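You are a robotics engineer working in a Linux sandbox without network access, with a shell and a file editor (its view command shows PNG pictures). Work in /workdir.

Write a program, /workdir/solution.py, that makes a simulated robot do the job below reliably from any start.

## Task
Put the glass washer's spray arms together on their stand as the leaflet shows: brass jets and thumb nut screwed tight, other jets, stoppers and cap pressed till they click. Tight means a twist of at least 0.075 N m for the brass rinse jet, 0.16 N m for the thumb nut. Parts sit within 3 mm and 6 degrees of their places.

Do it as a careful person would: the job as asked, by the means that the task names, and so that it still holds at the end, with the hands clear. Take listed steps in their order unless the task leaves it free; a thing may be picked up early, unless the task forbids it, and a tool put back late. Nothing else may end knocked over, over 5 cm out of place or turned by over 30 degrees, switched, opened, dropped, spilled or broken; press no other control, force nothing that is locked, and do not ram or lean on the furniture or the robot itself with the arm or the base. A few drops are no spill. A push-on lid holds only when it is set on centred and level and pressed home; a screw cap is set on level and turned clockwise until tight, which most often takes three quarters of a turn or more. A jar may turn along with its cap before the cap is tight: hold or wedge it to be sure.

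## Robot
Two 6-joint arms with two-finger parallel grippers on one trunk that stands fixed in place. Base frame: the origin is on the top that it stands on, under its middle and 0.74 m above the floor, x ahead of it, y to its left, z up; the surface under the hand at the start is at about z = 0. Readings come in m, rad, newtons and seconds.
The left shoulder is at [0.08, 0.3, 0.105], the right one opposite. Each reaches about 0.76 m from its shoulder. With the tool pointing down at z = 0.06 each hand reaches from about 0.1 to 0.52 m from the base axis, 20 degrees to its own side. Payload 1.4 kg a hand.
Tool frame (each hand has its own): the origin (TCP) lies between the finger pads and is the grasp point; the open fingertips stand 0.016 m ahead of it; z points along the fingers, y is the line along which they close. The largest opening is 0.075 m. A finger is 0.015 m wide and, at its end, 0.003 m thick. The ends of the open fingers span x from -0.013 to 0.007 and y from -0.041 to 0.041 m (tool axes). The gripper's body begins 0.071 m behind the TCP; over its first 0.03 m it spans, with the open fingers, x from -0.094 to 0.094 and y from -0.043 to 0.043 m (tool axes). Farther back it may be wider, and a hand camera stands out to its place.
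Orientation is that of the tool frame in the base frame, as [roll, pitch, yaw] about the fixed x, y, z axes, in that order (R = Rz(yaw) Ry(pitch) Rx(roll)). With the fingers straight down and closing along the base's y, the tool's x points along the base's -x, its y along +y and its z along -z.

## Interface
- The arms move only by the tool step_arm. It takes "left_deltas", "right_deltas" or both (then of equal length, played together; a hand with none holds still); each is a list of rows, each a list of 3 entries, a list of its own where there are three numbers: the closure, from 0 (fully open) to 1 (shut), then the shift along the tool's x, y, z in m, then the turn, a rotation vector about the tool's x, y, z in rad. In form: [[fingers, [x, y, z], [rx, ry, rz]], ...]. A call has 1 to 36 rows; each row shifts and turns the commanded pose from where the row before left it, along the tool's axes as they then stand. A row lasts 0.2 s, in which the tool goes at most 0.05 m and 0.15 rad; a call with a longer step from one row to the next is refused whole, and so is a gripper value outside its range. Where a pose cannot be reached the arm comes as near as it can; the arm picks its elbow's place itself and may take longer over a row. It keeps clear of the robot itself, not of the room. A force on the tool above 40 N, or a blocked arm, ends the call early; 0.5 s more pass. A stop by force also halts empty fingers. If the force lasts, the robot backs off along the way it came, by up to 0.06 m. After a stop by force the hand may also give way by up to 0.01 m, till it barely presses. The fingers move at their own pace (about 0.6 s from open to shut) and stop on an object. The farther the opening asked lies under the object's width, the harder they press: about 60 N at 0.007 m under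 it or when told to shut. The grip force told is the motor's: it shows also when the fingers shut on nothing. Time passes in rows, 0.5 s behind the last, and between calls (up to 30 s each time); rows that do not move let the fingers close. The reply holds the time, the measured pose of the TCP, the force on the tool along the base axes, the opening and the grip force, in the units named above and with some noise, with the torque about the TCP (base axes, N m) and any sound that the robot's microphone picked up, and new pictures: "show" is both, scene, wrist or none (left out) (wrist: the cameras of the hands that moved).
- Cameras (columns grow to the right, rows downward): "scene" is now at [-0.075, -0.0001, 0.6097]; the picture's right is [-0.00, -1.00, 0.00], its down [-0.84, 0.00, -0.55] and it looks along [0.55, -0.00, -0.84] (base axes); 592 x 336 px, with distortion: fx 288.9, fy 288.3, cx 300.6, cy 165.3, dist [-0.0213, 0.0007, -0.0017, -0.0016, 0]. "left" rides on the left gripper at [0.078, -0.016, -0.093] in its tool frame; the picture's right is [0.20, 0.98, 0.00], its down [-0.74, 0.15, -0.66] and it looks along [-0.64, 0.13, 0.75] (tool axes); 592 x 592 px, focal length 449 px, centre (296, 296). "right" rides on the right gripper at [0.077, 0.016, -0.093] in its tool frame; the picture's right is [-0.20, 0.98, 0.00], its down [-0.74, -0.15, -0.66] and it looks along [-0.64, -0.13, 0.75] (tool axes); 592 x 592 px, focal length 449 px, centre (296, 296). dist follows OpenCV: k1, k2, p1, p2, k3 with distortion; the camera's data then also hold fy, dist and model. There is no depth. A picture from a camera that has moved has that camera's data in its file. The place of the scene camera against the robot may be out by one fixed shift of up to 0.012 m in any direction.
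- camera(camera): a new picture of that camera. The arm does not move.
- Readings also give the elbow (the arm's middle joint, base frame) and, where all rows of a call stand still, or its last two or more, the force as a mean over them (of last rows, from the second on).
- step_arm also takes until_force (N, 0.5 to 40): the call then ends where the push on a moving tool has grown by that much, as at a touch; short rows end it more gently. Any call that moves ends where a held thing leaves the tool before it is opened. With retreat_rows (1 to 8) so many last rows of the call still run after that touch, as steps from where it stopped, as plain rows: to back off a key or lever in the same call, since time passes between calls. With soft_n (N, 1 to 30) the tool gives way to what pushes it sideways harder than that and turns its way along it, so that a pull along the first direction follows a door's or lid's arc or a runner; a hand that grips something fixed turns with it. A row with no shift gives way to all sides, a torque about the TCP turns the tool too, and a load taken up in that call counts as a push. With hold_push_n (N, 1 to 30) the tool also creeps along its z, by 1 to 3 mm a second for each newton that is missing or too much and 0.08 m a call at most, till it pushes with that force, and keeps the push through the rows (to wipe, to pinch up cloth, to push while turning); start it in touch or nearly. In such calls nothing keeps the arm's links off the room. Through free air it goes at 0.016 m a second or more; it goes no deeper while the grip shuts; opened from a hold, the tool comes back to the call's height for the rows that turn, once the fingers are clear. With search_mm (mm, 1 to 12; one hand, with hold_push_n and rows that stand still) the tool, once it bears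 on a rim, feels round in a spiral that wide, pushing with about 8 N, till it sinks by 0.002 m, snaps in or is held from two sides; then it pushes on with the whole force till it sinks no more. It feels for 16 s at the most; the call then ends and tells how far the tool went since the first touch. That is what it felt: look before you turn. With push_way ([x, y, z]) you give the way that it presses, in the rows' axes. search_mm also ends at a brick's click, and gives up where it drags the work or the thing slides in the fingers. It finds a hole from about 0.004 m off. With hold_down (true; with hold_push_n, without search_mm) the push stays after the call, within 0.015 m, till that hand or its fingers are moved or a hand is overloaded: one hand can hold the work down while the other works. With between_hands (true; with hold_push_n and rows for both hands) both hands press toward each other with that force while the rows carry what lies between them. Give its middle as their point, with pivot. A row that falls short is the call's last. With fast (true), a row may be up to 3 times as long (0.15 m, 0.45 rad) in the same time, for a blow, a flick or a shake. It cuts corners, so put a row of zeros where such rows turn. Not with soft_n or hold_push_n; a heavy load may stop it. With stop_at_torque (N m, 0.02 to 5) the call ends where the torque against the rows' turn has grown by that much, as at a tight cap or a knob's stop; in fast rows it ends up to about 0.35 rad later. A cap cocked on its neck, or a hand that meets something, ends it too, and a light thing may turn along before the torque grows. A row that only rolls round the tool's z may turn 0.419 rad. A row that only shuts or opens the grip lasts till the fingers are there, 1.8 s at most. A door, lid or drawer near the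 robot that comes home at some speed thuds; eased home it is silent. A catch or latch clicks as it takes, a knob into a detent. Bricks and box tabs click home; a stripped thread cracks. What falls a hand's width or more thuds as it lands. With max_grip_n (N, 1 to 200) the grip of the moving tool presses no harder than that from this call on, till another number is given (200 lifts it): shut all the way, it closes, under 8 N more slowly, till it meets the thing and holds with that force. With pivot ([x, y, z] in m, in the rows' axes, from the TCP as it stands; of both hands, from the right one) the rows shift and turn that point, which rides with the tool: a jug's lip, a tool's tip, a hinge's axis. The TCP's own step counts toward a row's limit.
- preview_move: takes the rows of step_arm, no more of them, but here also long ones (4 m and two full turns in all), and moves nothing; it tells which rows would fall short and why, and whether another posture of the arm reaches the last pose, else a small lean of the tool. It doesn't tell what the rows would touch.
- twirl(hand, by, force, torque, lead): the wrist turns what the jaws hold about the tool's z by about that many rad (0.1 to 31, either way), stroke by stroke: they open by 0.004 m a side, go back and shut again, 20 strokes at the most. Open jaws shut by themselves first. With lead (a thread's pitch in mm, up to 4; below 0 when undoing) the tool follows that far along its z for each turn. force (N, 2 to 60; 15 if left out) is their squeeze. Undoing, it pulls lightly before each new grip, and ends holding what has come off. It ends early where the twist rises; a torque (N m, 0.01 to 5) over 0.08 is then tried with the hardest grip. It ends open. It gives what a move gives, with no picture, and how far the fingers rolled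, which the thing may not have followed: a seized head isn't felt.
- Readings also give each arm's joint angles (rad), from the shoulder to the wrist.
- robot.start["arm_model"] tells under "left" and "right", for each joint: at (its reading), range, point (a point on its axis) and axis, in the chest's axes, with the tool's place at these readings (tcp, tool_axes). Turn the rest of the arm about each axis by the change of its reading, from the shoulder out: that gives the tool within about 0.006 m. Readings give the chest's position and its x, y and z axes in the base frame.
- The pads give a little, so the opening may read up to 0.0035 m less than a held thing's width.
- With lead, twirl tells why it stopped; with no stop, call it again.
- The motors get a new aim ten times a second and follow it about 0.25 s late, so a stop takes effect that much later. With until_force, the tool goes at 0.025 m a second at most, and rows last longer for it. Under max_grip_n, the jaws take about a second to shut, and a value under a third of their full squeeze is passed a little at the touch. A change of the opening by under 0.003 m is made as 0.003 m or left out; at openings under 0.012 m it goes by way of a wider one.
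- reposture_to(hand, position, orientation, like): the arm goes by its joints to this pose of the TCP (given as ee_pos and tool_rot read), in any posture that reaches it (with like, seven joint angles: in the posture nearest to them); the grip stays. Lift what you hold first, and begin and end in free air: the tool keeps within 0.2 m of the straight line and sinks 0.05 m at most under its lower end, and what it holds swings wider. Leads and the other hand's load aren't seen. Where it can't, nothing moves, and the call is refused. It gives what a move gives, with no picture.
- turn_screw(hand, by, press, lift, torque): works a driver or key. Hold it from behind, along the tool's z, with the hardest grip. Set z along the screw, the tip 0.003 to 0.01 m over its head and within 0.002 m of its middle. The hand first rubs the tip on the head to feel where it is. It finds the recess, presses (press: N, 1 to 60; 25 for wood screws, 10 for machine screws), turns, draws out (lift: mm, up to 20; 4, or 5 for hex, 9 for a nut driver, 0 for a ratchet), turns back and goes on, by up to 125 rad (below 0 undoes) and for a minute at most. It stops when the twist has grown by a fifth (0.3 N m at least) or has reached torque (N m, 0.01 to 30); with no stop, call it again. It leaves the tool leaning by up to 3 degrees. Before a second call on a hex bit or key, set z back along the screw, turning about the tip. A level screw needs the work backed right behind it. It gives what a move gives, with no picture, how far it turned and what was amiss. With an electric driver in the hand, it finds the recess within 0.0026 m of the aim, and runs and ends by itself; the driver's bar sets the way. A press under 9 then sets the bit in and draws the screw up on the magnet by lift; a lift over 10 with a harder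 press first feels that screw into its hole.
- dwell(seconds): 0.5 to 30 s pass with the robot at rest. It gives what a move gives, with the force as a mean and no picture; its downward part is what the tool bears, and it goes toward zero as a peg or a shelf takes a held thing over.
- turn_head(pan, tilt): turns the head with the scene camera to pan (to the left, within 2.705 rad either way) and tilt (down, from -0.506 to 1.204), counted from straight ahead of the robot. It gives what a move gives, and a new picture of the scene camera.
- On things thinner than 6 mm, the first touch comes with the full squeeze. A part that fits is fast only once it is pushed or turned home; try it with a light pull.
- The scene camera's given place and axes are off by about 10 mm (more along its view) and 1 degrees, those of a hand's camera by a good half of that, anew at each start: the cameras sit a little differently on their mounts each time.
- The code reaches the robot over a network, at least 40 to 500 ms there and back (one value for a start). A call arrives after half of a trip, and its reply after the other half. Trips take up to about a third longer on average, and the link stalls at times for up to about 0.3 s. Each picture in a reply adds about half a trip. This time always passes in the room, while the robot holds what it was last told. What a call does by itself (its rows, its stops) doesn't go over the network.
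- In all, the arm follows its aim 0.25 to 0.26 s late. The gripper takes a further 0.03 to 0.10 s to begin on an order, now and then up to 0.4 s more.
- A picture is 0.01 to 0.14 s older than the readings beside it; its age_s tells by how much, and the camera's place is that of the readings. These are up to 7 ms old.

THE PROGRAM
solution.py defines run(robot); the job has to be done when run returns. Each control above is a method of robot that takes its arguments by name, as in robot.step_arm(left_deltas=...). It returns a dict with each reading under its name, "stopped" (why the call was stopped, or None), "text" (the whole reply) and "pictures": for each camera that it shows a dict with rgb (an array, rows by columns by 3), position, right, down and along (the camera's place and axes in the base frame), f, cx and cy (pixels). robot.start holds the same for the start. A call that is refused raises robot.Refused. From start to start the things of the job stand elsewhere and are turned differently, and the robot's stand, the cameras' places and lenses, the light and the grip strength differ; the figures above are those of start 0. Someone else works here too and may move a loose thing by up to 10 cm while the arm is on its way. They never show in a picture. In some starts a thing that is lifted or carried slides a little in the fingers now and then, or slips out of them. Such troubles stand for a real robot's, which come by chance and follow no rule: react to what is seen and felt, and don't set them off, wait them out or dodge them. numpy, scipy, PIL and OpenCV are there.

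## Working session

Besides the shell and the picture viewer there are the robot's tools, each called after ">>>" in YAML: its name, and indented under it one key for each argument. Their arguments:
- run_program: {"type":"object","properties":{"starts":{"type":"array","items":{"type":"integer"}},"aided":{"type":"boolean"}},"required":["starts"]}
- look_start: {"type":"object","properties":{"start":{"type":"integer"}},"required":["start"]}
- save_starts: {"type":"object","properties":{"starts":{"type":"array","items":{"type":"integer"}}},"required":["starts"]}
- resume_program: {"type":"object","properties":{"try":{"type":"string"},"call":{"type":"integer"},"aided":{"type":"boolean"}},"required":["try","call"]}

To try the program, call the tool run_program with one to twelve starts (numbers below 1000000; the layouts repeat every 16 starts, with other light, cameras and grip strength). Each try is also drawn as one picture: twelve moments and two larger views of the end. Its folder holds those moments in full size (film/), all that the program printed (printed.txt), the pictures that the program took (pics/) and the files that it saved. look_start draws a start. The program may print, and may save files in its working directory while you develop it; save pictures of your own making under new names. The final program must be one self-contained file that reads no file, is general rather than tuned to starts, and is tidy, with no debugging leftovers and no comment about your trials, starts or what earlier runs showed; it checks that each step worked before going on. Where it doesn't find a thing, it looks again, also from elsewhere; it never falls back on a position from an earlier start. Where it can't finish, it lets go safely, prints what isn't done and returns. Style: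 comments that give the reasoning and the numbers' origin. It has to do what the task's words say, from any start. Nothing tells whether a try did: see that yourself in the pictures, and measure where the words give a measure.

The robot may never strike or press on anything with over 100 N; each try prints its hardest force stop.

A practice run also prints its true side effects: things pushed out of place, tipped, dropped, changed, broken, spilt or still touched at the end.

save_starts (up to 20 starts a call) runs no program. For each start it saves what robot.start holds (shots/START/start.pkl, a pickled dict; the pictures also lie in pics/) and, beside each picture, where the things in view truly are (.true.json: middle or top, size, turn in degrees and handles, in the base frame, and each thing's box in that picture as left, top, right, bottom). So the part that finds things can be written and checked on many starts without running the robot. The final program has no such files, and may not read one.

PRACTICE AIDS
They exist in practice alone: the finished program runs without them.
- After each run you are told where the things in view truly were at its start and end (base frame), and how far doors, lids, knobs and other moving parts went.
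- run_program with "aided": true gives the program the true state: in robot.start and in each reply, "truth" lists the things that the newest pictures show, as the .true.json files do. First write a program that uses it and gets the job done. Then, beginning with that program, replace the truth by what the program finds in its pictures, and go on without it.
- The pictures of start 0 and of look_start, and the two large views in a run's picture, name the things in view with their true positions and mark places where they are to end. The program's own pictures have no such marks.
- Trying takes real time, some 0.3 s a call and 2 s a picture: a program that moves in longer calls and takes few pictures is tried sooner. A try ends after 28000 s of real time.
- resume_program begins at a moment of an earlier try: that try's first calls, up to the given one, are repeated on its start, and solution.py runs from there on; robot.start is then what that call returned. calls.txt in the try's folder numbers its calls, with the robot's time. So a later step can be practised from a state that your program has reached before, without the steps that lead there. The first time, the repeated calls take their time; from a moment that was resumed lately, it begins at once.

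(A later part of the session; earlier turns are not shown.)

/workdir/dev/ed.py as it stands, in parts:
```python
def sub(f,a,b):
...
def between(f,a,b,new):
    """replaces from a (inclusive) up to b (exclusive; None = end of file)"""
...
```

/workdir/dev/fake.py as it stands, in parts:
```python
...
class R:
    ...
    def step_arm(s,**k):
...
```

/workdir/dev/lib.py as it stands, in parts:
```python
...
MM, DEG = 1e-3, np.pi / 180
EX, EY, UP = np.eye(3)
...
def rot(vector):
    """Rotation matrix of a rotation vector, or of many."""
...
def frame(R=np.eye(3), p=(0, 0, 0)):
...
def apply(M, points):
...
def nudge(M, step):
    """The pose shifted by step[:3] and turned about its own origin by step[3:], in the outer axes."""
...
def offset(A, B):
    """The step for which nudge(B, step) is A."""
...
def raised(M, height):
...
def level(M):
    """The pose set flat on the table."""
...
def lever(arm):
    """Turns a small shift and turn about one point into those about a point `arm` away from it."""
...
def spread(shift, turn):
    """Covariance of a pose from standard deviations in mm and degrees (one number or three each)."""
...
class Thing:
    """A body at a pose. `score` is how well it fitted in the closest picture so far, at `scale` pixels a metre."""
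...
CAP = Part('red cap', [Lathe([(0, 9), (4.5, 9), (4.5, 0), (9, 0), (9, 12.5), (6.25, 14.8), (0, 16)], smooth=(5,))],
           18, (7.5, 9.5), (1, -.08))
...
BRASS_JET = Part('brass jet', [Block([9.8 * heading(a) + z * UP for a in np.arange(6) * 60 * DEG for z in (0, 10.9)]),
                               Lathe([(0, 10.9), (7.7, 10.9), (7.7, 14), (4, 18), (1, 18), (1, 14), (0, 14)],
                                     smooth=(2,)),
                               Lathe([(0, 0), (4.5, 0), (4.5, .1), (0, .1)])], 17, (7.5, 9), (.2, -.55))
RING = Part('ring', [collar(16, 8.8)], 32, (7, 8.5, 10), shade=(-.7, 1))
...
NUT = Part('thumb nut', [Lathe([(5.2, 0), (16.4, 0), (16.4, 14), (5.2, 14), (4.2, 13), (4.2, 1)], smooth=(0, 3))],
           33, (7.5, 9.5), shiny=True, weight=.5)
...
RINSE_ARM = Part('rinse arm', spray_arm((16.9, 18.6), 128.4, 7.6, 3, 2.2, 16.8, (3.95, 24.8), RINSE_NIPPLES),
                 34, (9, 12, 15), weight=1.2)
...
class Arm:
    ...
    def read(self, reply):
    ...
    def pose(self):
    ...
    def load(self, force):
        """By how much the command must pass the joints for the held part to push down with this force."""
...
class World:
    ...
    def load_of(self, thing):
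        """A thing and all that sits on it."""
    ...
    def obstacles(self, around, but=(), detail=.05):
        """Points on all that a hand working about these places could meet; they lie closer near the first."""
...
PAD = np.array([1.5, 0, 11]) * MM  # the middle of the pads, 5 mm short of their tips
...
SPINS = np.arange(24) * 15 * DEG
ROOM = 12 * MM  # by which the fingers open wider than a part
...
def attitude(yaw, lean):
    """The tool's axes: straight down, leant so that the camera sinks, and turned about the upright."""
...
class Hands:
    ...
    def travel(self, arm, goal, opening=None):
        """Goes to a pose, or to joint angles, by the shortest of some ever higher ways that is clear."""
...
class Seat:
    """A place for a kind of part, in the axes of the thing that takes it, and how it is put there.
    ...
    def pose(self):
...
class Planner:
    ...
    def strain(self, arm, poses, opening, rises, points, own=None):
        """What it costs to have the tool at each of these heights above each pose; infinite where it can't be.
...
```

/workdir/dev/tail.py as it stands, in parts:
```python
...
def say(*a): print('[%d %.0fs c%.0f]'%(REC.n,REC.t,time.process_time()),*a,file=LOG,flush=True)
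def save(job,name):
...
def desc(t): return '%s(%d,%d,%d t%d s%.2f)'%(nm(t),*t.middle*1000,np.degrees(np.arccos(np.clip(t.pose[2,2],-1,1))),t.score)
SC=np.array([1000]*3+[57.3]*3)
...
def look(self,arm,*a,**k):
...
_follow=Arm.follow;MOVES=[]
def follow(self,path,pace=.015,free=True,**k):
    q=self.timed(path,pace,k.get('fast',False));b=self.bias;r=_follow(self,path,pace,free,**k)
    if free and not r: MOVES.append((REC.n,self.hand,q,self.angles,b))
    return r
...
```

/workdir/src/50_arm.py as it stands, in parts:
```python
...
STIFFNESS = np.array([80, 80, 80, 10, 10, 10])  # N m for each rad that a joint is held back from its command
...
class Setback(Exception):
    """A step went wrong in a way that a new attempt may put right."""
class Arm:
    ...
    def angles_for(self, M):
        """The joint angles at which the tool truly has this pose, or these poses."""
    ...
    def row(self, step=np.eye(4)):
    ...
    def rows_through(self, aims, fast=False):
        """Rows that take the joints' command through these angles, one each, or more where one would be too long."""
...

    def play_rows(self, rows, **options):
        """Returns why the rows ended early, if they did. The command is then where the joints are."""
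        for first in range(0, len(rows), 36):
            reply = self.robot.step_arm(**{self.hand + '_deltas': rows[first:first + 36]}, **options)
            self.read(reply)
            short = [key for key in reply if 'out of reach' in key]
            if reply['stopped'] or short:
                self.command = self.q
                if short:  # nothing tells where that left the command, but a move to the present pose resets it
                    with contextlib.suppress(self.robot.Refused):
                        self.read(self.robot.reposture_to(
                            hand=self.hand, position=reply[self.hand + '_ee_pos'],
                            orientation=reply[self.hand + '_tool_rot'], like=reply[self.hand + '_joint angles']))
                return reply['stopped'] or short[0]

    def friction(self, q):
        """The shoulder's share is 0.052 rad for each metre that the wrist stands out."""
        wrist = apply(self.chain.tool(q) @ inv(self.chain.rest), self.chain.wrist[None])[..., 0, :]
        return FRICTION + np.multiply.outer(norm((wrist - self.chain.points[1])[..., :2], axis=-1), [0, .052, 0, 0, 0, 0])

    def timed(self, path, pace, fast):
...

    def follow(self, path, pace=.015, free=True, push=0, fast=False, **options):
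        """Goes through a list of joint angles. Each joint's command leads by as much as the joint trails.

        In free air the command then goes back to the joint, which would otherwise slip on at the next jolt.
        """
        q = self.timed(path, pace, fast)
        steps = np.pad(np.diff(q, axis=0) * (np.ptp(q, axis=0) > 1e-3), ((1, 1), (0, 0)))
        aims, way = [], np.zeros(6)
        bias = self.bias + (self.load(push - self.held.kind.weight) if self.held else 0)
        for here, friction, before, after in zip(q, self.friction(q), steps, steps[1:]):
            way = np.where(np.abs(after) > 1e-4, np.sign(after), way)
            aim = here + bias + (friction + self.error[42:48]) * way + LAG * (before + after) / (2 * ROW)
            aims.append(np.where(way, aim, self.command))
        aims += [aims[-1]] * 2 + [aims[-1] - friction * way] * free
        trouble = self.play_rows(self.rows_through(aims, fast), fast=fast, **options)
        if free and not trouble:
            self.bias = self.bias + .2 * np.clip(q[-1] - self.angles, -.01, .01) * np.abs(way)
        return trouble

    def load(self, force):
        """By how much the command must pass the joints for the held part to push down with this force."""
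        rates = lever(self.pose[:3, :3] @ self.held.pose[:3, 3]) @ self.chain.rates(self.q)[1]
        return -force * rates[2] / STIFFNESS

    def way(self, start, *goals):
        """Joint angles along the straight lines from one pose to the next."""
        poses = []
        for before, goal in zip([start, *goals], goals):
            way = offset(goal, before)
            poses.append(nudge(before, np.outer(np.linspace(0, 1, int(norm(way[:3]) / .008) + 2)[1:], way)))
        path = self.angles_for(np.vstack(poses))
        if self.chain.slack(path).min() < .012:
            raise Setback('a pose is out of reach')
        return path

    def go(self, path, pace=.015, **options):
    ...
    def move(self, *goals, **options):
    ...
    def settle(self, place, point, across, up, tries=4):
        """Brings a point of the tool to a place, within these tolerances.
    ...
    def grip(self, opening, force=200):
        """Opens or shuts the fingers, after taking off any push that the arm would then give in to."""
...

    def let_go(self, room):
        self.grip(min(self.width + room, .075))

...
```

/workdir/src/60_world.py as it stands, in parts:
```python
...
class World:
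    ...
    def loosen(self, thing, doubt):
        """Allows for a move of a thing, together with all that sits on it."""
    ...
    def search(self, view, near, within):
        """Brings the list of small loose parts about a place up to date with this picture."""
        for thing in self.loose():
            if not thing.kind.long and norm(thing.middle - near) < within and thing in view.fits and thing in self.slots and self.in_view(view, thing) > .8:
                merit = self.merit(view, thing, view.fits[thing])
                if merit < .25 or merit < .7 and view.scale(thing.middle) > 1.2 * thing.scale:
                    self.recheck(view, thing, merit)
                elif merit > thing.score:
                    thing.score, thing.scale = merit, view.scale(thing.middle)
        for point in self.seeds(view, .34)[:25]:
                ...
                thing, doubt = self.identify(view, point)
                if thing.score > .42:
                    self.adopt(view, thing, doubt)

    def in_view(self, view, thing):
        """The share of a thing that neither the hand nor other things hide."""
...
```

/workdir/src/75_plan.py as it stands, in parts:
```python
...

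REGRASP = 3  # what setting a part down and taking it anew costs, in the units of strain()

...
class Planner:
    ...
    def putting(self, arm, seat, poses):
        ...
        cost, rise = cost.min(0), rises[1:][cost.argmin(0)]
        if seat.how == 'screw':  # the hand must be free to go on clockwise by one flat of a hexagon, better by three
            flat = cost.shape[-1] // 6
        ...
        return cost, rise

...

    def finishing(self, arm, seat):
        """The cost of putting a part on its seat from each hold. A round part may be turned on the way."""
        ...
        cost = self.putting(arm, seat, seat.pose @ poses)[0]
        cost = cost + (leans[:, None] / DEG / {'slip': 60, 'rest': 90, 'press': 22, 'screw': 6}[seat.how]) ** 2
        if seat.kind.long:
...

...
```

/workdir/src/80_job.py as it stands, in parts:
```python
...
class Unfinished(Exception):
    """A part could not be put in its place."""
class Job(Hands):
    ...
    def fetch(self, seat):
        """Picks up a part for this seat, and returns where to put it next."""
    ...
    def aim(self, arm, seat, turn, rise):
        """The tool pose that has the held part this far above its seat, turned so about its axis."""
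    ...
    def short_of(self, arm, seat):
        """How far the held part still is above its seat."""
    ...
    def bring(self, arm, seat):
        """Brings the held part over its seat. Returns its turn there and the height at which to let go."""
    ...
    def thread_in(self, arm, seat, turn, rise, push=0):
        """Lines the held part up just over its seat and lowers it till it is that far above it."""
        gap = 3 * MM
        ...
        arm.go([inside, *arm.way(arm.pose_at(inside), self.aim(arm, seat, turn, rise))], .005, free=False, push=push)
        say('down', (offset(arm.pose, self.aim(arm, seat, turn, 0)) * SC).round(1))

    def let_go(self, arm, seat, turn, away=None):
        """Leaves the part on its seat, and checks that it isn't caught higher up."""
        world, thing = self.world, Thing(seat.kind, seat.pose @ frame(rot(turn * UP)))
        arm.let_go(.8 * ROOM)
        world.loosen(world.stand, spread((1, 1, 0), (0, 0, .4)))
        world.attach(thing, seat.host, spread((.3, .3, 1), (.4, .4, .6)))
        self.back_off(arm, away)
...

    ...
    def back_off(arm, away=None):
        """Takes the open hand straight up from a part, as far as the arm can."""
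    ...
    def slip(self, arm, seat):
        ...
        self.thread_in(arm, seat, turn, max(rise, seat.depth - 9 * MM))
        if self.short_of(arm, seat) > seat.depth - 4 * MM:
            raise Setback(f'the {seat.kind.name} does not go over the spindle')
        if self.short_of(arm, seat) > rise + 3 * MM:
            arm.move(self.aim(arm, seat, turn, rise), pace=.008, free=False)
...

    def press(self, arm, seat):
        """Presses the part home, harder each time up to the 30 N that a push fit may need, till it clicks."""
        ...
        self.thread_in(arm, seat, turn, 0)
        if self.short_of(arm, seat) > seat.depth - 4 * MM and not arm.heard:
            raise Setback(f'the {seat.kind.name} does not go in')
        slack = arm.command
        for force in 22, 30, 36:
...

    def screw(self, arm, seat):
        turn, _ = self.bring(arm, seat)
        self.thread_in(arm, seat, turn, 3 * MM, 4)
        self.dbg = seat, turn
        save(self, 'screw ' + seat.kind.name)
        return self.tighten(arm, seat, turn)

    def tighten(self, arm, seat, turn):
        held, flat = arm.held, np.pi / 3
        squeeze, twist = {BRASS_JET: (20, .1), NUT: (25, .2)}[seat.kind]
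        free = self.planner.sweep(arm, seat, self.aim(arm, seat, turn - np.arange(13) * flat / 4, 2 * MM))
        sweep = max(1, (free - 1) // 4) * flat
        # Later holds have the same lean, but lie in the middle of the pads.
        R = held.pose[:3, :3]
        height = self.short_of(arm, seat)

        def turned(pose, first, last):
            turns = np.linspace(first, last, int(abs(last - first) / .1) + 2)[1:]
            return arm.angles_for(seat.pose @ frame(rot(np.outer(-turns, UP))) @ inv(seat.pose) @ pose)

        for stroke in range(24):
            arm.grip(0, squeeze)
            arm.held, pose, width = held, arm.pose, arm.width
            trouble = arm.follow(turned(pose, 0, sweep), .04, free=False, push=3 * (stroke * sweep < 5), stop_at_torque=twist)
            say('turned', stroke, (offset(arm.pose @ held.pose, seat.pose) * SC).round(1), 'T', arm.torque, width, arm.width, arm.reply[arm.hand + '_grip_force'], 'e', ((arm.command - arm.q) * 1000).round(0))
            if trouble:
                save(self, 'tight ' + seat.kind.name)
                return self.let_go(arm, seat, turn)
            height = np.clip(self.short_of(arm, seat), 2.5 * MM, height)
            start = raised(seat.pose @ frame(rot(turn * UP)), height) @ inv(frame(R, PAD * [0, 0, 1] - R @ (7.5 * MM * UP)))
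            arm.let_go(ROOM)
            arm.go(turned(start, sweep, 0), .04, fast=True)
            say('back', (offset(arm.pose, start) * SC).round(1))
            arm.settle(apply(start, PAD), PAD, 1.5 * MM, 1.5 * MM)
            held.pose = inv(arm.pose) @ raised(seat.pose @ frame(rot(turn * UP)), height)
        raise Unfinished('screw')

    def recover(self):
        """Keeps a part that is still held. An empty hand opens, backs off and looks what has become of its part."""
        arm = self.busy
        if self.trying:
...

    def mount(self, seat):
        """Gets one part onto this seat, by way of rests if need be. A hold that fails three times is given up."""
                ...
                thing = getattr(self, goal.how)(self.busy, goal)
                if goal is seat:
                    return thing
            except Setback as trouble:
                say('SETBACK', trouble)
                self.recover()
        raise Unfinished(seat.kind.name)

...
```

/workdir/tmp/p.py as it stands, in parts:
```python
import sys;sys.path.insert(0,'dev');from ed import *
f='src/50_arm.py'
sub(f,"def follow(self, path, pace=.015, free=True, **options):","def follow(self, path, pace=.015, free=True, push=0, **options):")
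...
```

```bash
cd /workdir; cut -c1-200 runs/025_start0/log.txt | head -120
```

```text
[216 0s c2] plan brass jet(257,-522,17 t0 s0.00) right screw
[217 559s c3] arrived [ 0.7 -1.9  0.6 -0.4  0.   0. ]
[218 559s c4] look r d=[-0.8 -0.4 -0.1  0.   0.1 -0. ] JET_B:0.36/0.32
[219 564s c4] at grasp brass jet(257,-523,16 t0 s0.60) [ 0.4  0.   1.2 -0.1 -0.1 -1. ]
[220 565s c4] width 0.016 59.6
[221 571s c5] arrived [ 2.6  1.9 -2.4  0.2 -0.  -0.5] cost 2.90 rise 0
[222 571s c5] look r d=[-1.  -0.4 -0.3 -0.1  0.   0. ] STAND:0.51/0.37 rinse:0.47/0.23 wash :0.43/0.40 ARM_B:0.68/0.30 HELD 0.66 p[ 4.8 -0.1 20. ] ax[-0.19 -0.01 -0.98]
[225 576s c7] look r d=[ 0.2  0.2  0.3  0.1  0.  -0. ] STAND:0.52/0.38 wash :0.45/0.42 rinse:0.52/0.23 ARM_B:0.68/0.27 HELD 0.64 p[ 4.9 -0.1 19.9] ax[-0.2  -0.01 -0.98]
[225 576s c7] miss [0.51 0.27] 3.7
[226 579s c7] down [ 0.5 -0.2  9.   0.3 -1.1 -0.4]
[228 587s c7] STOPPED step_arm stopped in row 21 (right hand): the torque grew by the amount asked; the commanded pose is now the measured one
[228 587s c7] turned 0 [ -0.6   2.    4.2  -1.5   0.7 -38.9] T [ 0.08 -0.12 -0.02] 0.0163 0.0163 20.1 e [0. 0. 0. 0. 0. 0.]
[231 590s c8] look r d=[ 0.7 -0.1 -0.4  0.1 -0.1  0.1] rinse:0.78/0.54 STAND:0.57/0.53 JET_B:0.38/0.25
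[231 590s c8] placed z 112.9 0.61
[231 590s c9] plan ring(272,381,13 t1 s0.00) left slip
[233 603s c10] arrived [ 3.   0.3  1.4 -0.  -0.7  0.5]
[234 603s c12] look l d=[-0.1 -0.6 -0.3  0.  -0.  -0. ] 
[236 610s c12] at grasp ring(273,381,13 t0 s0.69) [ 0.1 -0.3 -1.4 -0.1  0.8  0.3]
[237 611s c12] width 0.03 59.6
[238 617s c13] arrived [ 2.7 -2.3 -2.2 -0.  -0.4 -0.4] cost 0.78 rise 1
[239 617s c14] look l d=[-0.7 -1.3 -0.6  0.1 -0.1 -0.1] rinse:0.57/0.38 wash :0.60/0.45 STAND:0.48/0.27 JET_B:0.48/0.23 HELD 0.53 p[ 5.2 -0.  18.3] ax[-0.46  0.02 -0.89]
[243 624s c14] look l d=[-0.2 -0.3  0.1  0.  -0.1 -0. ] wash :0.47/0.36 STAND:0.56/0.44 rinse:0.43/0.30 JET_B:0.51/0.21 HELD 0.56 p[ 6.1  0.1 18. ] ax[-0.52  0.01 -0.85]
[243 624s c14] miss [-1.3  0.7] 2.3
[246 629s c15] look l d=[ 0.1  0.2 -0.   0.  -0.   0.1] wash :0.44/0.30 STAND:0.51/0.39 rinse:0.47/0.32 JET_B:0.51/0.20 HELD 0.59 p[ 6.1  0.1 18.1] ax[-0.52  0.01 -0.85]
[246 629s c15] miss [0.18 0.18] 2.6
[247 632s c15] down [ 1.8 -2.9  9.4 -1.6 -0.6 -0.1]
[247 632s c15] SETBACK the ring does not go over the spindle
[248 636s c16] arrived [ 0.6  0.6  0.3  0.1 -0.  -1. ] cost 0.98 rise 1
[249 636s c16] look l d=[-0.3 -0.1  0.4 -0.   0.1 -0. ] rinse:0.40/0.34 STAND:0.57/0.42 wash :0.50/0.46 JET_B:0.55/0.45 HELD 0.74 p[ 5.9  0.2 18.3] ax[-0.52  0.01 -0.86]
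[255 647s c17] look l d=[ 0.1  0.1 -0.2  0.1  0.   0. ] rinse:0.45/0.36 wash :0.52/0.50 STAND:0.56/0.45 JET_B:0.53/0.32 HELD 0.67 p[ 5.8  0.2 18.3] ax[-0.52  0.01 -0.85]
[255 647s c17] miss [-0.22  0.73] 2.9
[256 650s c17] down [ 0.8 -0.7  3.1 -0.4 -0.1 -0. ]
[259 654s c18] look l d=[ 0.  -0.   0.3 -0.1 -0.1 -0. ] rinse:0.49/0.44 STAND:0.53/0.46 wash :0.47/0.42 JET_B:0.53/0.42
[259 654s c18] placed z 113.0 0.68
[259 654s c18] higher -0.3 0.67
[263 674s c28] look r d=[ 0.2 -0.5 -0.1 -0.1 -0.2  0. ] JET_B:0.50/0.39 STAND:0.63/0.39 wash :0.15/0.02 +thumb nut(156,-371,11 t24 s0.53) -stopper(158,-375,10 t0 s0.00) -stopper(202,-366,18 t0 s0.00)
[263 674s c30] plan thumb nut(156,-371,11 t24 s0.53) right rest
[264 686s c31] arrived [-2.   2.5  1.4 -0.   0.8 -0.9]
[265 686s c32] look r d=[-0.4 -0.3 -0.8 -0.   0.   0.1] JET_B:0.63/0.55
[266 691s c32] at grasp thumb nut(155,-372,12 t24 s0.57) [-0.7  0.6  1.5 -0.4 -0.  -0.3]
[267 692s c32] width 0.0331 60.3
[269 704s c34] arrived [-2.7 -4.1 -4.9 -0.9  0.9 -1. ] cost 0.72 rise 0
[270 704s c34] look r d=[-0.1  0.5  0.6 -0.   0.   0. ] ARM_B:0.66/0.61 STAND:0.76/0.54 wash :0.42/0.24 HELD 0.58 p[-3.6 -0.  18.2] ax[ 0.59 -0.   -0.81]
[271 707s c34] down [-2.3 -1.5 -1.3 -0.6  0.6 -0.1]
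[274 711s c36] look r d=[ 0.6 -0.6  0.5 -0.  -0.1 -0. ] ARM_B:0.59/0.53 wash :0.44/0.34 STAND:0.70/0.51
[274 711s c39] plan thumb nut(196,20,16 t89 s0.63) left screw
[277 733s c40] arrived [ 1.6 -1.  -0.8 -0.9  0.3  0.5]
[278 733s c41] look l d=[ 3.2 -0.9 -0.  -0.1 -0.1  0.3] STAND:0.47/0.44
[279 737s c41] at grasp thumb nut(201,24,16 t90 s0.63) [ 1.3 -0.1  1.2 -0.3 -0.   0.3]
[280 739s c41] width 0.0327 59.6
[281 747s c42] arrived [-0.3  1.5 -4.3  0.7  0.6  0.1] cost 4.52 rise 15
[282 747s c42] look l d=[-0.5 -0.3  0.9  0.   0.  -0.2] rinse:0.49/0.39 HELD 0.78 p[ 8.1  0.  15.9] ax[-0.84 -0.02 -0.55]
[285 767s c47] arrived [-0.9  0.5 -9.   0.4  0.8 -0. ] cost 3.48 rise 15
[286 767s c48] look l d=[-0.2  0.  -0.3 -0.  -0.  -0. ] rinse:0.43/0.35 STAND:0.30/0.24 HELD 0.74 p[ 8.3  0.1 15.6] ax[-0.84 -0.03 -0.55]
[290 773s c49] look l d=[ 0.   0.   0.1  0.  -0.  -0. ] rinse:0.42/0.35 STAND:0.21/0.18 HELD 0.75 p[ 8.4  0.1 15.5] ax[-0.84 -0.03 -0.55]
[290 773s c49] miss [-0.31 -0.02] 2.9
[291 776s c49] down [-3.1 -0.2  6.8  0.2  0.4 -0.6]
[293 785s c49] STOPPED step_arm stopped in row 22 (left hand): the torque grew by the amount asked; the commanded pose is now the measured one
[293 785s c49] turned 0 [  -3.3   -1.1    7.4    0.5   -2.7 -165.1] T [ 0.02 -0.09 -0.07] 0.0327 0.0323 25.2 e [0. 0. 0. 0. 0. 0.]
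[296 789s c49] look l d=[ 0.8  0.3  0.6 -0.  -0.1  0. ] rinse:0.49/0.20 JET_B:0.34/0.00
[296 789s c49] placed z 123.7 0.46
[296 789s c50] plan red cap(375,-275,15 t0 s0.00) right press
[298 803s c51] arrived [-4.5  1.9 -4.9  0.3  0.7 -1.1]
[299 803s c54] look r d=[ 0.2 -0.3 -0.1  0.1 -0.1 -0.1] JET_B:0.40/0.33 +thumb nut(333,-228,16 t91 s0.65)
[301 810s c54] at grasp red cap(375,-275,15 t0 s0.66) [ 0.2  0.7 -1.4  0.2 -0.4 -0.1]
[302 812s c54] width 0.0163 59.9
[303 816s c55] arrived [-3.8  0.8 -4.4 -0.1  1.8 -0.3] cost 1.12 rise 0
[304 816s c55] look r d=[-0.1 -0.4  0.2 -0.  -0.  -0.1] wash :0.51/0.45 STAND:0.55/0.33 rinse:0.36/0.22 JET_B:0.47/0.23 HELD 0.51 p[ 3.  -0.1 19.1] ax[-0.17 -0.01 -0.99]
[309 825s c56] look r d=[-0.1  0.  -0.1  0.1 -0.  -0. ] wash :0.51/0.48 STAND:0.53/0.32 rinse:0.40/0.29 JET_B:0.47/0.22 HELD 0.56 p[ 3.1 -0.1 18.9] ax[-0.17 -0.01 -0.99]
[309 825s c57] miss [0.11 0.71] 2.5
[310 828s c57] down [-0.7 -0.1  5.8  0.6 -0.7 -0.3]
[310 828s c57] SETBACK the red cap does not go in
[311 833s c57] arrived [-0.7  1.5 -2.1  0.2  0.8  0.5] cost 1.17 rise 0
[312 833s c58] look r d=[-0.5 -0.5 -0.3 -0.   0.1  0.1] rinse:0.48/0.39 STAND:0.61/0.56 wash :0.57/0.50 ARM_B:0.69/0.62 HELD 0.77 p[ 3.4 -0.1 18.6] ax[-0.17 -0.   -0.98]
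[317 842s c59] look r d=[-0.1  0.5 -0.   0.  -0.   0.1] rinse:0.44/0.27 STAND:0.58/0.52 wash :0.60/0.49 ARM_B:0.61/0.39 HELD 0.76 p[ 3.4 -0.1 18.6] ax[-0.17  0.   -0.98]
[317 842s c59] miss [-0.35  1.14] 2.7
[322 850s c60] look r d=[-0.1  0.1 -0.1  0.1 -0.   0. ] rinse:0.45/0.26 STAND:0.55/0.44 wash :0.65/0.53 ARM_B:0.61/0.36 HELD 0.77 p[ 3.4 -0.1 18.5] ax[-0.18  0.   -0.98]
[322 850s c60] miss [0.03 1.05] 3.2
[323 853s c60] down [ 0.9  2.4  8.7  1.2 -1.3  0.2]
[323 853s c60] SETBACK the red cap does not go in
[324 857s c60] arrived [-0.9  1.8 -0.3  0.  -0.  -0.9] cost 1.26 rise 0
[325 857s c61] look r d=[ 0.  -0.5  0.  -0.  -0.  -0.1] rinse:0.45/0.38 wash :0.60/0.50 STAND:0.53/0.39 ARM_B:0.71/0.48 HELD 0.68 p[ 3.4 -0.2 18.6] ax[-0.18  0.   -0.98]
[329 864s c62] look r d=[-0.   0.1  0.  -0.1 -0.   0. ] rinse:0.46/0.37 wash :0.62/0.52 STAND:0.51/0.36 ARM_B:0.71/0.46 HELD 0.73 p[ 3.3 -0.2 18.6] ax[-0.18  0.   -0.98]
[329 864s c62] miss [0.26 0.26] 3.1
[330 867s c62] down [ 0.4  1.2  8.4  1.2 -1.6 -0.3]
[330 867s c62] SETBACK the red cap does not go in
[331 873s c63] arrived [-0.8  3.3  1.8  0.8  0.3  0. ] cost 0.58 rise 0
[332 873s c63] look r d=[ 0.1  0.3  0.5 -0.  -0.1  0.1] ARM_B:0.78/0.31 HELD 0.75 p[ 3.1 -0.2 18.9] ax[-0.17  0.   -0.98]
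[333 876s c63] down [-1.5  0.7 -0.4 -0.2  0.4 -0.2]
[336 880s c64] look r d=[ 0.1 -0.3  0.1 -0.  -0.   0. ] 
[336 880s c65] plan red cap(198,21,7 t0 s0.68) right press
[337 885s c65] arrived [ 1.1 -0.   3.   0.3 -0.4 -0.8]
[338 885s c66] look r d=[-0.1  0.8  0.2  0.1  0.   0. ] 
[340 890s c66] at grasp red cap(198,21,7 t0 s0.68) [-1.3  1.3  1.1  0.7  0.4 -0.3]
[341 891s c66] width 0.0163 59.7
[343 901s c66] arrived [-1.  -1.2 -3.5 -0.4  0.6 -0.5] cost 0.40 rise 0
[344 901s c67] look r d=[ 0.1  0.1 -0.6 -0.  -0.1 -0.1] rinse:0.57/0.33 STAND:0.57/0.53 wash :0.67/0.56 JET_B:0.41/0.21 HELD 0.67 p[ 3.2 -0.1 21.1] ax[ 0.14 -0.01 -0.99]
[347 906s c68] look r d=[ 0.3 -0.1 -0.1 -0.  -0.  -0. ] rinse:0.57/0.34 STAND:0.56/0.53 wash :0.60/0.47 JET_B:0.49/0.22 HELD 0.73 p[ 3.3 -0.1 20.7] ax[ 0.15 -0.01 -0.99]
[347 906s c68] miss [ 0.89 -0.56] 3.0
[348 910s c68] down [-0.9  0.6  6.2  0.7 -1.   0.4]
[348 910s c68] SETBACK the red cap does not go in
[350 920s c68] arrived [ 0.1 -0.4  0.5 -0.4  0.5  0.8] cost 0.79 rise 0
[351 920s c69] look r d=[-0.1 -0.2  0.2  0.2 -0.2  0.1] STAND:0.62/0.55 wash :0.49/0.44 rinse:0.45/0.20 ARM_B:0.65/0.50 HELD 0.76 p[ 3.1 -0.1 20.9] ax[ 0.16 -0.01 -0.99]
[355 927s c70] look r d=[ 0.  -0.1 -0.1  0.   0.   0. ] STAND:0.52/0.42 wash :0.58/0.50 rinse:0.46/0.38 ARM_B:0.64/0.47 HELD 0.77 p[ 3.1 -0.1 21. ] ax[ 0.16 -0.01 -0.99]
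[355 927s c70] miss [-0.3  -0.31] 1.9
[356 930s c70] down [-0.2 -0.2  6.   0.6 -0.5 -0.1]
[356 930s c70] SETBACK the red cap does not go in
[357 933s c70] arrived [-0.  -0.2 -4.1 -0.5  0.3  0.1] cost 2.38 rise 0
[358 933s c71] look r d=[-0.  -0.2 -0.2 -0.  -0.  -0. ] STAND:0.57/0.49 wash :0.53/0.48 rinse:0.48/0.35 ARM_B:0.63/0.50 HELD 0.78 p[ 3.  -0.1 21.1] ax[ 0.16 -0.01 -0.99]
[362 940s c72] look r d=[-0.   0.1 -0.   0.  -0.   0. ] STAND:0.58/0.50 wash :0.56/0.50 rinse:0.43/0.33 ARM_B:0.61/0.42 HELD 0.77 p[ 3.  -0.1 21.1] ax[ 0.16 -0.01 -0.99]
[362 940s c72] miss [-0.03  0.06] 2.3
[363 943s c72] down [ 1.   1.5  8.1  1.2 -1.3  0. ]
[363 943s c72] SETBACK the red cap does not go in
[364 947s c72] arrived [-2.5  2.3 -0.7  0.6  0.3 -0.6] cost 0.03 rise 0
[365 947s c72] look r d=[ 0.3  0.   0.3 -0.1  0.1  0. ]  HELD 0.71 p[ 2.9 -0.1 21.1] ax[ 0.16 -0.01 -0.99]
[366 950s c72] down [-1.   2.4 -0.3  0.5  0.5 -0.3]
[369 953s c73] look r d=[ 0.1  0.1  0.1 -0.   0.  -0. ] 
[369 953s c74] plan red cap(198,22,7 t0 s0.65) right press
[370 958s c75] arrived [-2.3  3.8  1.6  1.3  0.5  0.8]
[371 958s c75] look r d=[ 0.1 -0.3  0.1 -0.1 -0.  -0. ] ARM_B:0.83/0.65
```

View /workdir/runs/025_start0/film.png

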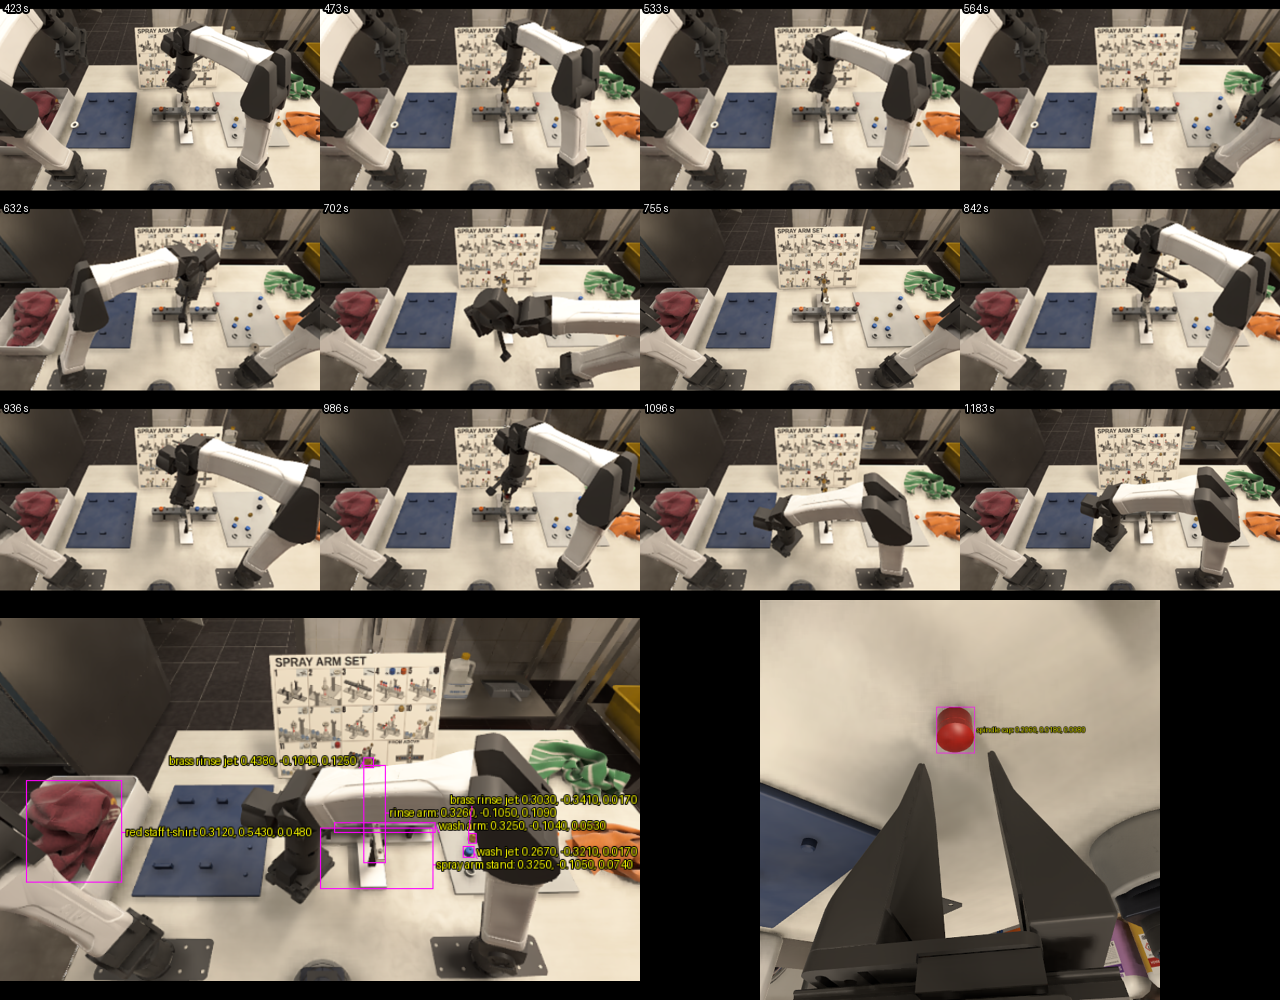

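```bash
cd /workdir; cat > /tmp/t2.py <<'EOF'
exec(open('/workdir/dev/h1.py').read())
job=load('/workdir/runs/025_start0/ck_259_r3.pkl');w=job.world;S=w.stand;P=job.planner
L=pickle.load(open('/workdir/runs/025_start0/log.pkl','rb'))[1]
for n,k,r in L:
    if r.get('stopped'):
        rows=k.get('right_deltas') or k.get('left_deltas');print(len(rows),np.array([r[2] for r in rows[-6:]]).round(3).tolist())
seat=Seat(NUT,'screw',S,(0,0,123.7),24.3,24.3)
p0={t:t.pose.copy() for t in w.load_of(S)}
for dx,dy in (0,0),(-.075,0),(.015,.015),(0,-.047):
  for t in p0: t.pose=nudge(p0[t],[dx,dy,0,0,0,0])
  for arm in job.arms[:1+(dx==dy==0)]:
    print('shift',dx,dy,arm.hand)
    pts=w.obstacles(seat.pose[:3,3])
    for lean in range(-40,41,10):
        R=attitude(SPINS,lean*DEG);poses=seat.pose@frame(R,7.5*MM*UP-R@PAD)
        a=P.strain(arm,poses,NUT.width+ROOM,(.0363,.02,.007),pts)[-1];b=P.strain(arm,poses,NUT.width+ROOM,(.007,0),pts)[-1]
        f=lambda c:''.join('.' if not np.isfinite(x) else str(min(9,int(x))) for x in c)
        print('%4d'%lean,f(a),f(b))
EOF
python3 /tmp/t2.py
```

```text
23 [[0.023, 0.002, 0.114], [0.02, 0.002, 0.1], [0.007, 0.001, 0.044], [-0.004, -0.0, -0.013], [-0.0, 0.0, -0.0], [-0.0, 0.0, -0.0]]
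24 [[0.096, 0.001, 0.048], [0.08, -0.0, 0.046], [0.023, 0.003, 0.037], [-0.028, 0.0, 0.014], [0.0, 0.0, -0.0], [0.0, 0.0, -0.0]]
shift 0 0 right
 -40 ...113......001......... ...12.......111.........
 -30 ...100......001......... ...111......111.........
 -20 ...100......001......... ..1111......1111........
 -10 ...101.......01......... .11102.......0111.......
   0 ...11........11......... 00000........00000000000
  10 001............100000000 00000........00000000000
  20 001............100000000 0001..........1000000000
  30 00..............00000000 000............000000000
  40 00..............00000000 001............100000000
shift 0 0 left
 -40 ......0...............0. ......3...............1.
 -30 ......0...............1. ......1...............1.
 -20 ........................ ......1...............1.
 -10 ........................ ........................
   0 ........................ ........................
  10 ........................ ........................
  20 ........................ .............0022.......
  30 ...........1000112...... ...........00001112.....
  40 ...........00001112..... ..........000002111.....
shift -0.075 0 right
 -40 ......0.....000......... ...2..3.....1113........
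 -30 ....000.....100......... ...1111.....2111........
 -20 ....000......001........ ..11111......1111.......
 -10 ...100.......001........ 111100.......101111.....
   0 111111.......11111111111 000000.......10000000000
  10 0001...........100000000 000001........0000000000
  20 000.............00000000 00001..........000000000
  30 000.............10000000 0000...........100000000
  40 001.............10000000 000.............00000000
shift 0.015 0.015 right
 -40 ....13......001......... ...12.......111.........
 -30 ...100......001......... ...111......111.........
 -20 ...100......101......... ..2111......2111........
 -10 ...101.......01......... ..1102.......011........
   0 ....1................... 00000........00000111111
  10 01..............10000000 00001........10000000000
  20 00..............00000000 0001..........1000000000
  30 00..............00000000 000............000000000
  40 00..............00000000 001............100000000
shift 0 -0.047 right
 -40 ...013.....100.......... ..212......2112.........
 -30 ...001.....100.......... ..1112.....2111.........
 -20 ...00.......00.......... .2111.......1112........
 -10 ..100.......001......... 11110.......10111.......
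   0 11111.......11111....... 00000.......100000000000
  10 001...........1000000000 0000.........00000000000
  20 00.............000000000 0001.........10000000000
  30 00.............000000000 001...........1000000000
  40 01.............100000000 00.............000000000
```

View /workdir/runs/025_start0/v299.jpg

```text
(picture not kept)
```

```bash
cd /workdir; cat > /tmp/p5.py <<'EOF'
import sys; sys.path.insert(0,'/workdir/dev')
from ed import *
f='src/50_arm.py'
sub(f,"push=0, fast=False, **options):","push=0, fast=False, twist=None):")
sub(f,"""        trouble = self.play_rows(self.rows_through(aims, fast), fast=fast, **options)
""","""        rows = self.rows_through(aims, fast)
        if twist:  # the last rows take the lead back: they turn the other way, and the stop would act on that
            return self.play_rows(rows[:-3], stop_at_torque=twist) or self.play_rows(rows[-3:])
        trouble = self.play_rows(rows, fast=fast)
""")
between(f,"    def play_rows(self, rows, **options):","    def friction(self, q):",'''    def play_rows(self, rows, **options):
        """Returns why the rows ended early, if they did. The command is then where the joints are."""
        for first in range(0, len(rows), 36):
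            reply = self.robot.step_arm(**{self.hand + '_deltas': rows[first:first + 36]}, **options)
            self.read(reply)
            short = [key for key in reply if 'out of reach' in key]
            if short or 'search_mm' in options:
                self.resync()
            if reply['stopped'] or short:
                self.command = self.q
                return reply['stopped'] or short[0]

    def resync(self):
        """Where nothing tells how the command was left, a move to the present pose sets it to that."""
        position, orientation, like = (self.reply[self.hand + key] for key in ('_ee_pos', '_tool_rot', '_joint angles'))
        self.command = self.q
        with contextlib.suppress(self.robot.Refused):
            self.read(self.robot.reposture_to(hand=self.hand, position=position, orientation=orientation, like=like))

''')
between(f,"    def load(self, force):","    def way(self",'''    def load(self, force, twist=0):
        """By how much the command must pass the joints for the held part to push down, and clockwise, so hard."""
        rates = lever(self.pose[:3, :3] @ self.held.pose[:3, 3]) @ self.chain.rates(self.q)[1]
        return -(force * rates[2] + twist * rates[5]) / STIFFNESS

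''')
f='src/75_plan.py'
between(f,"        if seat.how == 'screw':  # the hand must","    def finishing(self",'''        if seat.how == 'screw':  # a first turn before letting go starts the thread
            cost = cost + np.isinf(np.roll(cost, cost.shape[-1] // 4, -1))
        return cost, rise

    def stroking(self, arm, seat, poses, points):
        """The cost of having the tool at each of these poses about a part on its thread, and of coming down to it."""
        opening = seat.kind.width + ROOM
        return [self.strain(arm, poses, opening, rises, points)[-1] for rises in ((2 * MM, 0), (.022, .01, 0))]

    def strokes(self, thing, seat):
        """The best arm, first tool pose and sweep for turning a part: one to three flats of a hexagon a stroke."""
        leans, options = np.arange(-20, 41, 5)[:, None] * DEG, []
        R = attitude(SPINS, leans)
        poses = frame(level(thing.pose)[:3, :3], seat.pose[:3, 3] + SCREW_GRIP * UP) @ frame(R, -R @ PAD)
        points = self.world.obstacles(thing.middle, [thing])
        for arm in self.world.arms:
            there, coming = self.stroking(arm, seat, poses, points)
            ahead = np.maximum.accumulate([np.roll(there, k, -1) for k in range(13)])
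            for flats in 1, 2, 3:
                cost = ahead[4 * flats] + coming / 2 + (leans / (8 * DEG)) ** 2 + 6 / flats + (arm.side > 0)
                cost = cost + 99 * (thing.kind is BRASS_JET) * np.abs(np.sin(3 * SPINS))
                options.append((cost.min(), arm, poses.reshape(-1, 4, 4)[cost.argmin()], flats * np.pi / 3))
        cost, *best = min(options, key=lambda option: option[0])
        if not cost < 60:
            raise Setback(f'no hand can turn the {thing.kind.name}')
        return best

''')
sub(f,"{'slip': 60, 'rest': 90, 'press': 22, 'screw': 6}","{'slip': 60, 'rest': 90, 'press': 22, 'screw': 22}")
sub(f,"REGRASP = 3 ","SCREW_GRIP = 10.5 * MM  # a height of the pads over the seat that suits the part all the way down its thread\nREGRASP = 3 ")
f='src/60_world.py'
sub(f,"                if thing.score > .42:\n","                if thing.score > .42 and self.in_view(view, thing) > .4:\n")
f='src/80_job.py'
between(f,"        say('down', (offset(arm.pose, self.aim(arm, seat, turn, 0)) * SC).round(1))\n\n    def let_go","    def let_go",'''        say('down', (offset(arm.pose, self.aim(arm, seat, turn, 0)) * SC).round(1))
        if self.short_of(arm, seat) > seat.depth - 2.5 * MM:
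            arm.play_rows([arm.row()] * 3, hold_push_n=6, search_mm=4, push_way=(-arm.pose[2, :3]).tolist())
            say('searched', (offset(arm.pose, self.aim(arm, seat, turn, 0)) * SC).round(1))
        if self.short_of(arm, seat) > seat.depth - 2.5 * MM:
            raise Setback(f'the {seat.kind.name} does not go on')

''')
sub(f,"""        if self.short_of(arm, seat) > seat.depth - 4 * MM:
            raise Setback(f'the {seat.kind.name} does not go over the spindle')
""","")
sub(f,"""        if self.short_of(arm, seat) > seat.depth - 4 * MM and not arm.heard:
            raise Setback(f'the {seat.kind.name} does not go in')
""","")
sub(f,"""world, thing = self.world, Thing(seat.kind, seat.pose @ frame(rot(turn * UP)))
""","""world, thing = self.world, Thing(seat.kind, seat.pose @ frame(rot(turn * UP)))
        if seat.how == 'screw':
            thing.pose = raised(thing.pose, self.short_of(arm, seat))
""")
between(f,"    def screw(self, arm, seat):","    def recover(self):",'''    def screw(self, arm, seat):
        """Sets the part on its thread, and starts it with as much of a half turn as this hold allows."""
        turn, _ = self.bring(arm, seat)
        self.thread_in(arm, seat, turn, 3 * MM, 4)
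        turns = turn - np.arange(31) * 6 * DEG
        poses = self.aim(arm, seat, turns, self.short_of(arm, seat))
        free = np.cumprod(np.isfinite(self.planner.stroking(arm, seat, poses, self.world.obstacles(seat.pose[:3, 3]))[0])).sum()
        if free > 3:
            arm.go(arm.angles_for(poses[1:free - 1]), .04, free=False, push=3)
            turn = turns[free - 2]
            say('started', free * 6, (offset(arm.pose, self.aim(arm, seat, turn, 0)) * SC).round(1))
        return self.let_go(arm, seat, turn)

    def tighten(self, thing, seat):
        """Turns a part on its thread clockwise, stroke by stroke, till it bears the twist."""
        kind, (squeeze, twist) = seat.kind, {BRASS_JET: (20, .1), NUT: (30, .2)}[seat.kind]
        arm, start, sweep = self.planner.strokes(thing, seat)
        say('strokes', arm.hand, sweep, start[:3, 2])
        place = inv(seat.pose) @ start
        self.travel(arm, raised(start, .022), kind.width + ROOM)
        self.look(arm)
        start = seat.pose @ place
        arm.move(raised(start, .013), start, pace=.01)
        save(self, 'strokes')

        def turned(pose, first, last):
            turns = np.linspace(first, last, int(abs(last - first) / .1) + 2)[1:]
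            return arm.angles_for(seat.pose @ frame(rot(np.outer(-turns, UP))) @ inv(seat.pose) @ pose)

        for stroke in range(int(9 * 2 * np.pi / sweep)):
            arm.settle(apply(start, PAD), PAD, 1.5 * MM, 1.5 * MM)
            arm.grip(0, squeeze)
            pose, width = arm.pose, arm.width
            arm.held = Thing(kind, inv(pose) @ raised(seat.pose, 3 * MM))
            trouble = arm.follow(turned(pose, 0, sweep), .04, free=False, push=3 * (stroke * sweep < 3), twist=twist)
            say('turned', stroke, (offset(arm.pose @ arm.held.pose, seat.pose) * SC).round(1), 'T', arm.torque, width, arm.width, arm.reply[arm.hand + '_grip_force'], 'e', ((arm.command - arm.q) * 1000).round(0))
            done = -offset(arm.pose, pose)[5]
            if trouble or arm.torque[2] > twist + .05:
                for extra in .1, .15, .2:
                    before = arm.pose
                    arm.play_rows(arm.rows_through([arm.q + arm.bias + arm.load(0, twist + extra)] * 4))
                    say('static', extra, 'T', arm.torque, arm.width, (offset(arm.pose, before) * SC).round(2))
                if arm.torque[2] > twist + .07:
                    save(self, 'tight ' + kind.name)
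                    arm.let_go(ROOM)
                    self.world.loosen(thing, spread((0, 0, 4), (0, 0, 20)))
                    self.back_off(arm)
                    self.look(arm)
                    return say('home', desc(thing), (offset(thing.pose, seat.pose) * SC).round(1))
            arm.let_go(ROOM)
            arm.go(turned(start, done % (2 * np.pi), 0), .04, fast=True)
            say('back', (offset(arm.pose, start) * SC).round(1))
        raise Unfinished('screw')

''')
sub(f,"""                if goal is seat:
                    return thing
""","""                if goal is seat:
                    if seat.how == 'screw':
                        self.tighten(thing, seat)
                    return thing
""")
EOF
python3 /tmp/p5.py; cat > dev/exp.py <<'EOF'
def experiment(robot):
    job=load('/workdir/runs/023_start0/ck_216_b1.pkl');w=job.world;S=w.stand;arm=job.arms[0]
    job.trying=job.stuck=None;job.last_seen={};job.planner.failures=[]
    rinse=[t for t in w.built if t.kind is RINSE_ARM][0]
    seat=Seat(BRASS_JET,'screw',rinse,(114.1,0,16.8),8,8)
    ti=Job.thread_in
    def off(self,arm,seat,*a):
        Job.thread_in=ti;seat.place[1,3]+=.0028;ti(self,arm,seat,*a);seat.place[1,3]-=.0028
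    Job.thread_in=off
    job.mount(seat);save(job,'b2')
    job.mount(Seat(RING,'slip',S,(0,0,113.5),123.7-113.5,148-113.5));save(job,'r3')
    nut=job.mount(Seat(NUT,'screw',S,(0,0,123.7),148-123.7,148-123.7));save(job,'nut')
    seat=Seat(CAP,'press',S,(0,0,139),9,9);job.press(job.busy,job.fetch(seat)) if 0 else None
    g=job.fetch(seat);job.press(job.busy,g);save(job,'cap')
EOF
sed -i 's/def follow(self,path,pace=.015,free=True,\*\*k):/def follow(self,path,pace=.015,free=True,**k):/' dev/tail.py; ./build.sh dev; cat > /tmp/t3.py <<'EOF'
exec(open('/workdir/dev/h1.py').read())
job=load('/workdir/runs/025_start0/ck_259_r3.pkl');w=job.world;S=w.stand;P=job.planner
rinse=[t for t in w.built if t.kind is RINSE_ARM][0]
for seat in [Seat(NUT,'screw',S,(0,0,123.7),24.3,24.3)]+[Seat(BRASS_JET,'screw',rinse,(x,0,16.8),8,8) for x in (114.1,58.5,-58.5,-114.1)]:
    th=[t for t in w.built if norm(t.pose[:3,3]-seat.pose[:3,3])<.006 and t.kind is seat.kind]
    t0=time.time();a,p,s=P.strokes(th[0] if th else Thing(seat.kind,seat.pose),seat);print(a.hand,np.degrees(s),p[:3,2],p[:3,3],time.time()-t0)
EOF
python3 /tmp/t3.py
```

```text
right 180.0 [-0.04  0.08 -1.  ] [ 0.31 -0.1   0.15] 0.6808998584747314
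right 119.99999999999999 [ 0.04  0.26 -0.97] [ 0.43 -0.11  0.13] 0.31240415573120117
right 180.0 [ 0.  0. -1.] [ 0.37 -0.1   0.13] 0.4638173580169678
right 180.0 [ 0.  0. -1.] [ 0.26 -0.1   0.13] 0.601945161819458
right 180.0 [ 0.  0. -1.] [ 0.2  -0.1   0.13] 0.7064418792724609
```

>>> resume_program:
  try: "023_start0"
  call: 216

```text
start 0: the program ran to its end; ended at 1490 s after 336 calls; force stops 0; side effects: none; picture: runs/026_start0/film.png
truly, at the start (base frame, m): spray arm stand middle [0.325, -0.105, 0.074], turned -90.0 degrees; bearing ring middle [0.277, 0.379, 0.013], turned -76.0 degrees; bearing ring middle [0.333, 0.191, 0.013], turned 28.0 degrees; bearing ring middle [0.369, 0.134, 0.013], turned 164.0 degrees; spacer sleeve middle [0.447, 0.262, 0.019], turned -85.0 degrees; wash arm middle [0.325, 0.335, 0.032], turned 0.0 degrees; rinse arm middle [0.268, 0.22, 0.021], turned 103.0 degrees; drive jet middle [0.314, -0.539, 0.009], turned 84.0 degrees; wash jet middle [0.423, -0.502, 0.017], turned 110.0 degrees; wash jet middle [0.459, -0.37, 0.017], turned -27.0 degrees; wash jet middle [0.253, -0.375, 0.017], turned 70.0 degrees; wash jet middle [0.267, -0.321, 0.017], turned 116.0 degrees; drive jet middle [0.272, -0.451, 0.017], turned -96.0 degrees; end stopper middle [0.364, -0.47, 0.019], turned -178.0 degrees; end stopper middle [0.428, -0.424, 0.019], turned 156.0 degrees; brass rinse jet middle [0.269, -0.41, 0.017], turned -9.0 degrees
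truly, at the end (base frame, m): spray arm stand middle [0.325, -0.105, 0.074], turned -90.0 degrees; bearing ring middle [0.326, -0.105, 0.119], turned 180.0 degrees; bearing ring middle [0.325, -0.105, 0.092], turned -26.0 degrees; spacer sleeve middle [0.325, -0.105, 0.076], turned -116.0 degrees; wash arm middle [0.325, -0.104, 0.053], turned -90.0 degrees; rinse arm middle [0.326, -0.105, 0.109], turned 90.0 degrees; wash jet middle [0.423, -0.502, 0.017], turned 110.0 degrees; wash jet middle [0.325, -0.156, 0.066], turned -42.0 degrees; wash jet middle [0.253, -0.375, 0.017], turned 70.0 degrees; wash jet middle [0.267, -0.321, 0.017], turned 116.0 degrees; drive jet middle [0.325, 0.0, 0.066], turned 91.0 degrees; end stopper middle [0.364, -0.47, 0.019], turned -178.0 degrees; end stopper middle [0.325, -0.234, 0.059], turned 11.0 degrees; brass rinse jet middle [0.384, -0.105, 0.121], turned 119.0 degrees; brass rinse jet middle [0.303, -0.341, 0.017], turned -180.0 degrees; brass rinse jet middle [0.324, -0.414, 0.017], turned 30.0 degrees
```

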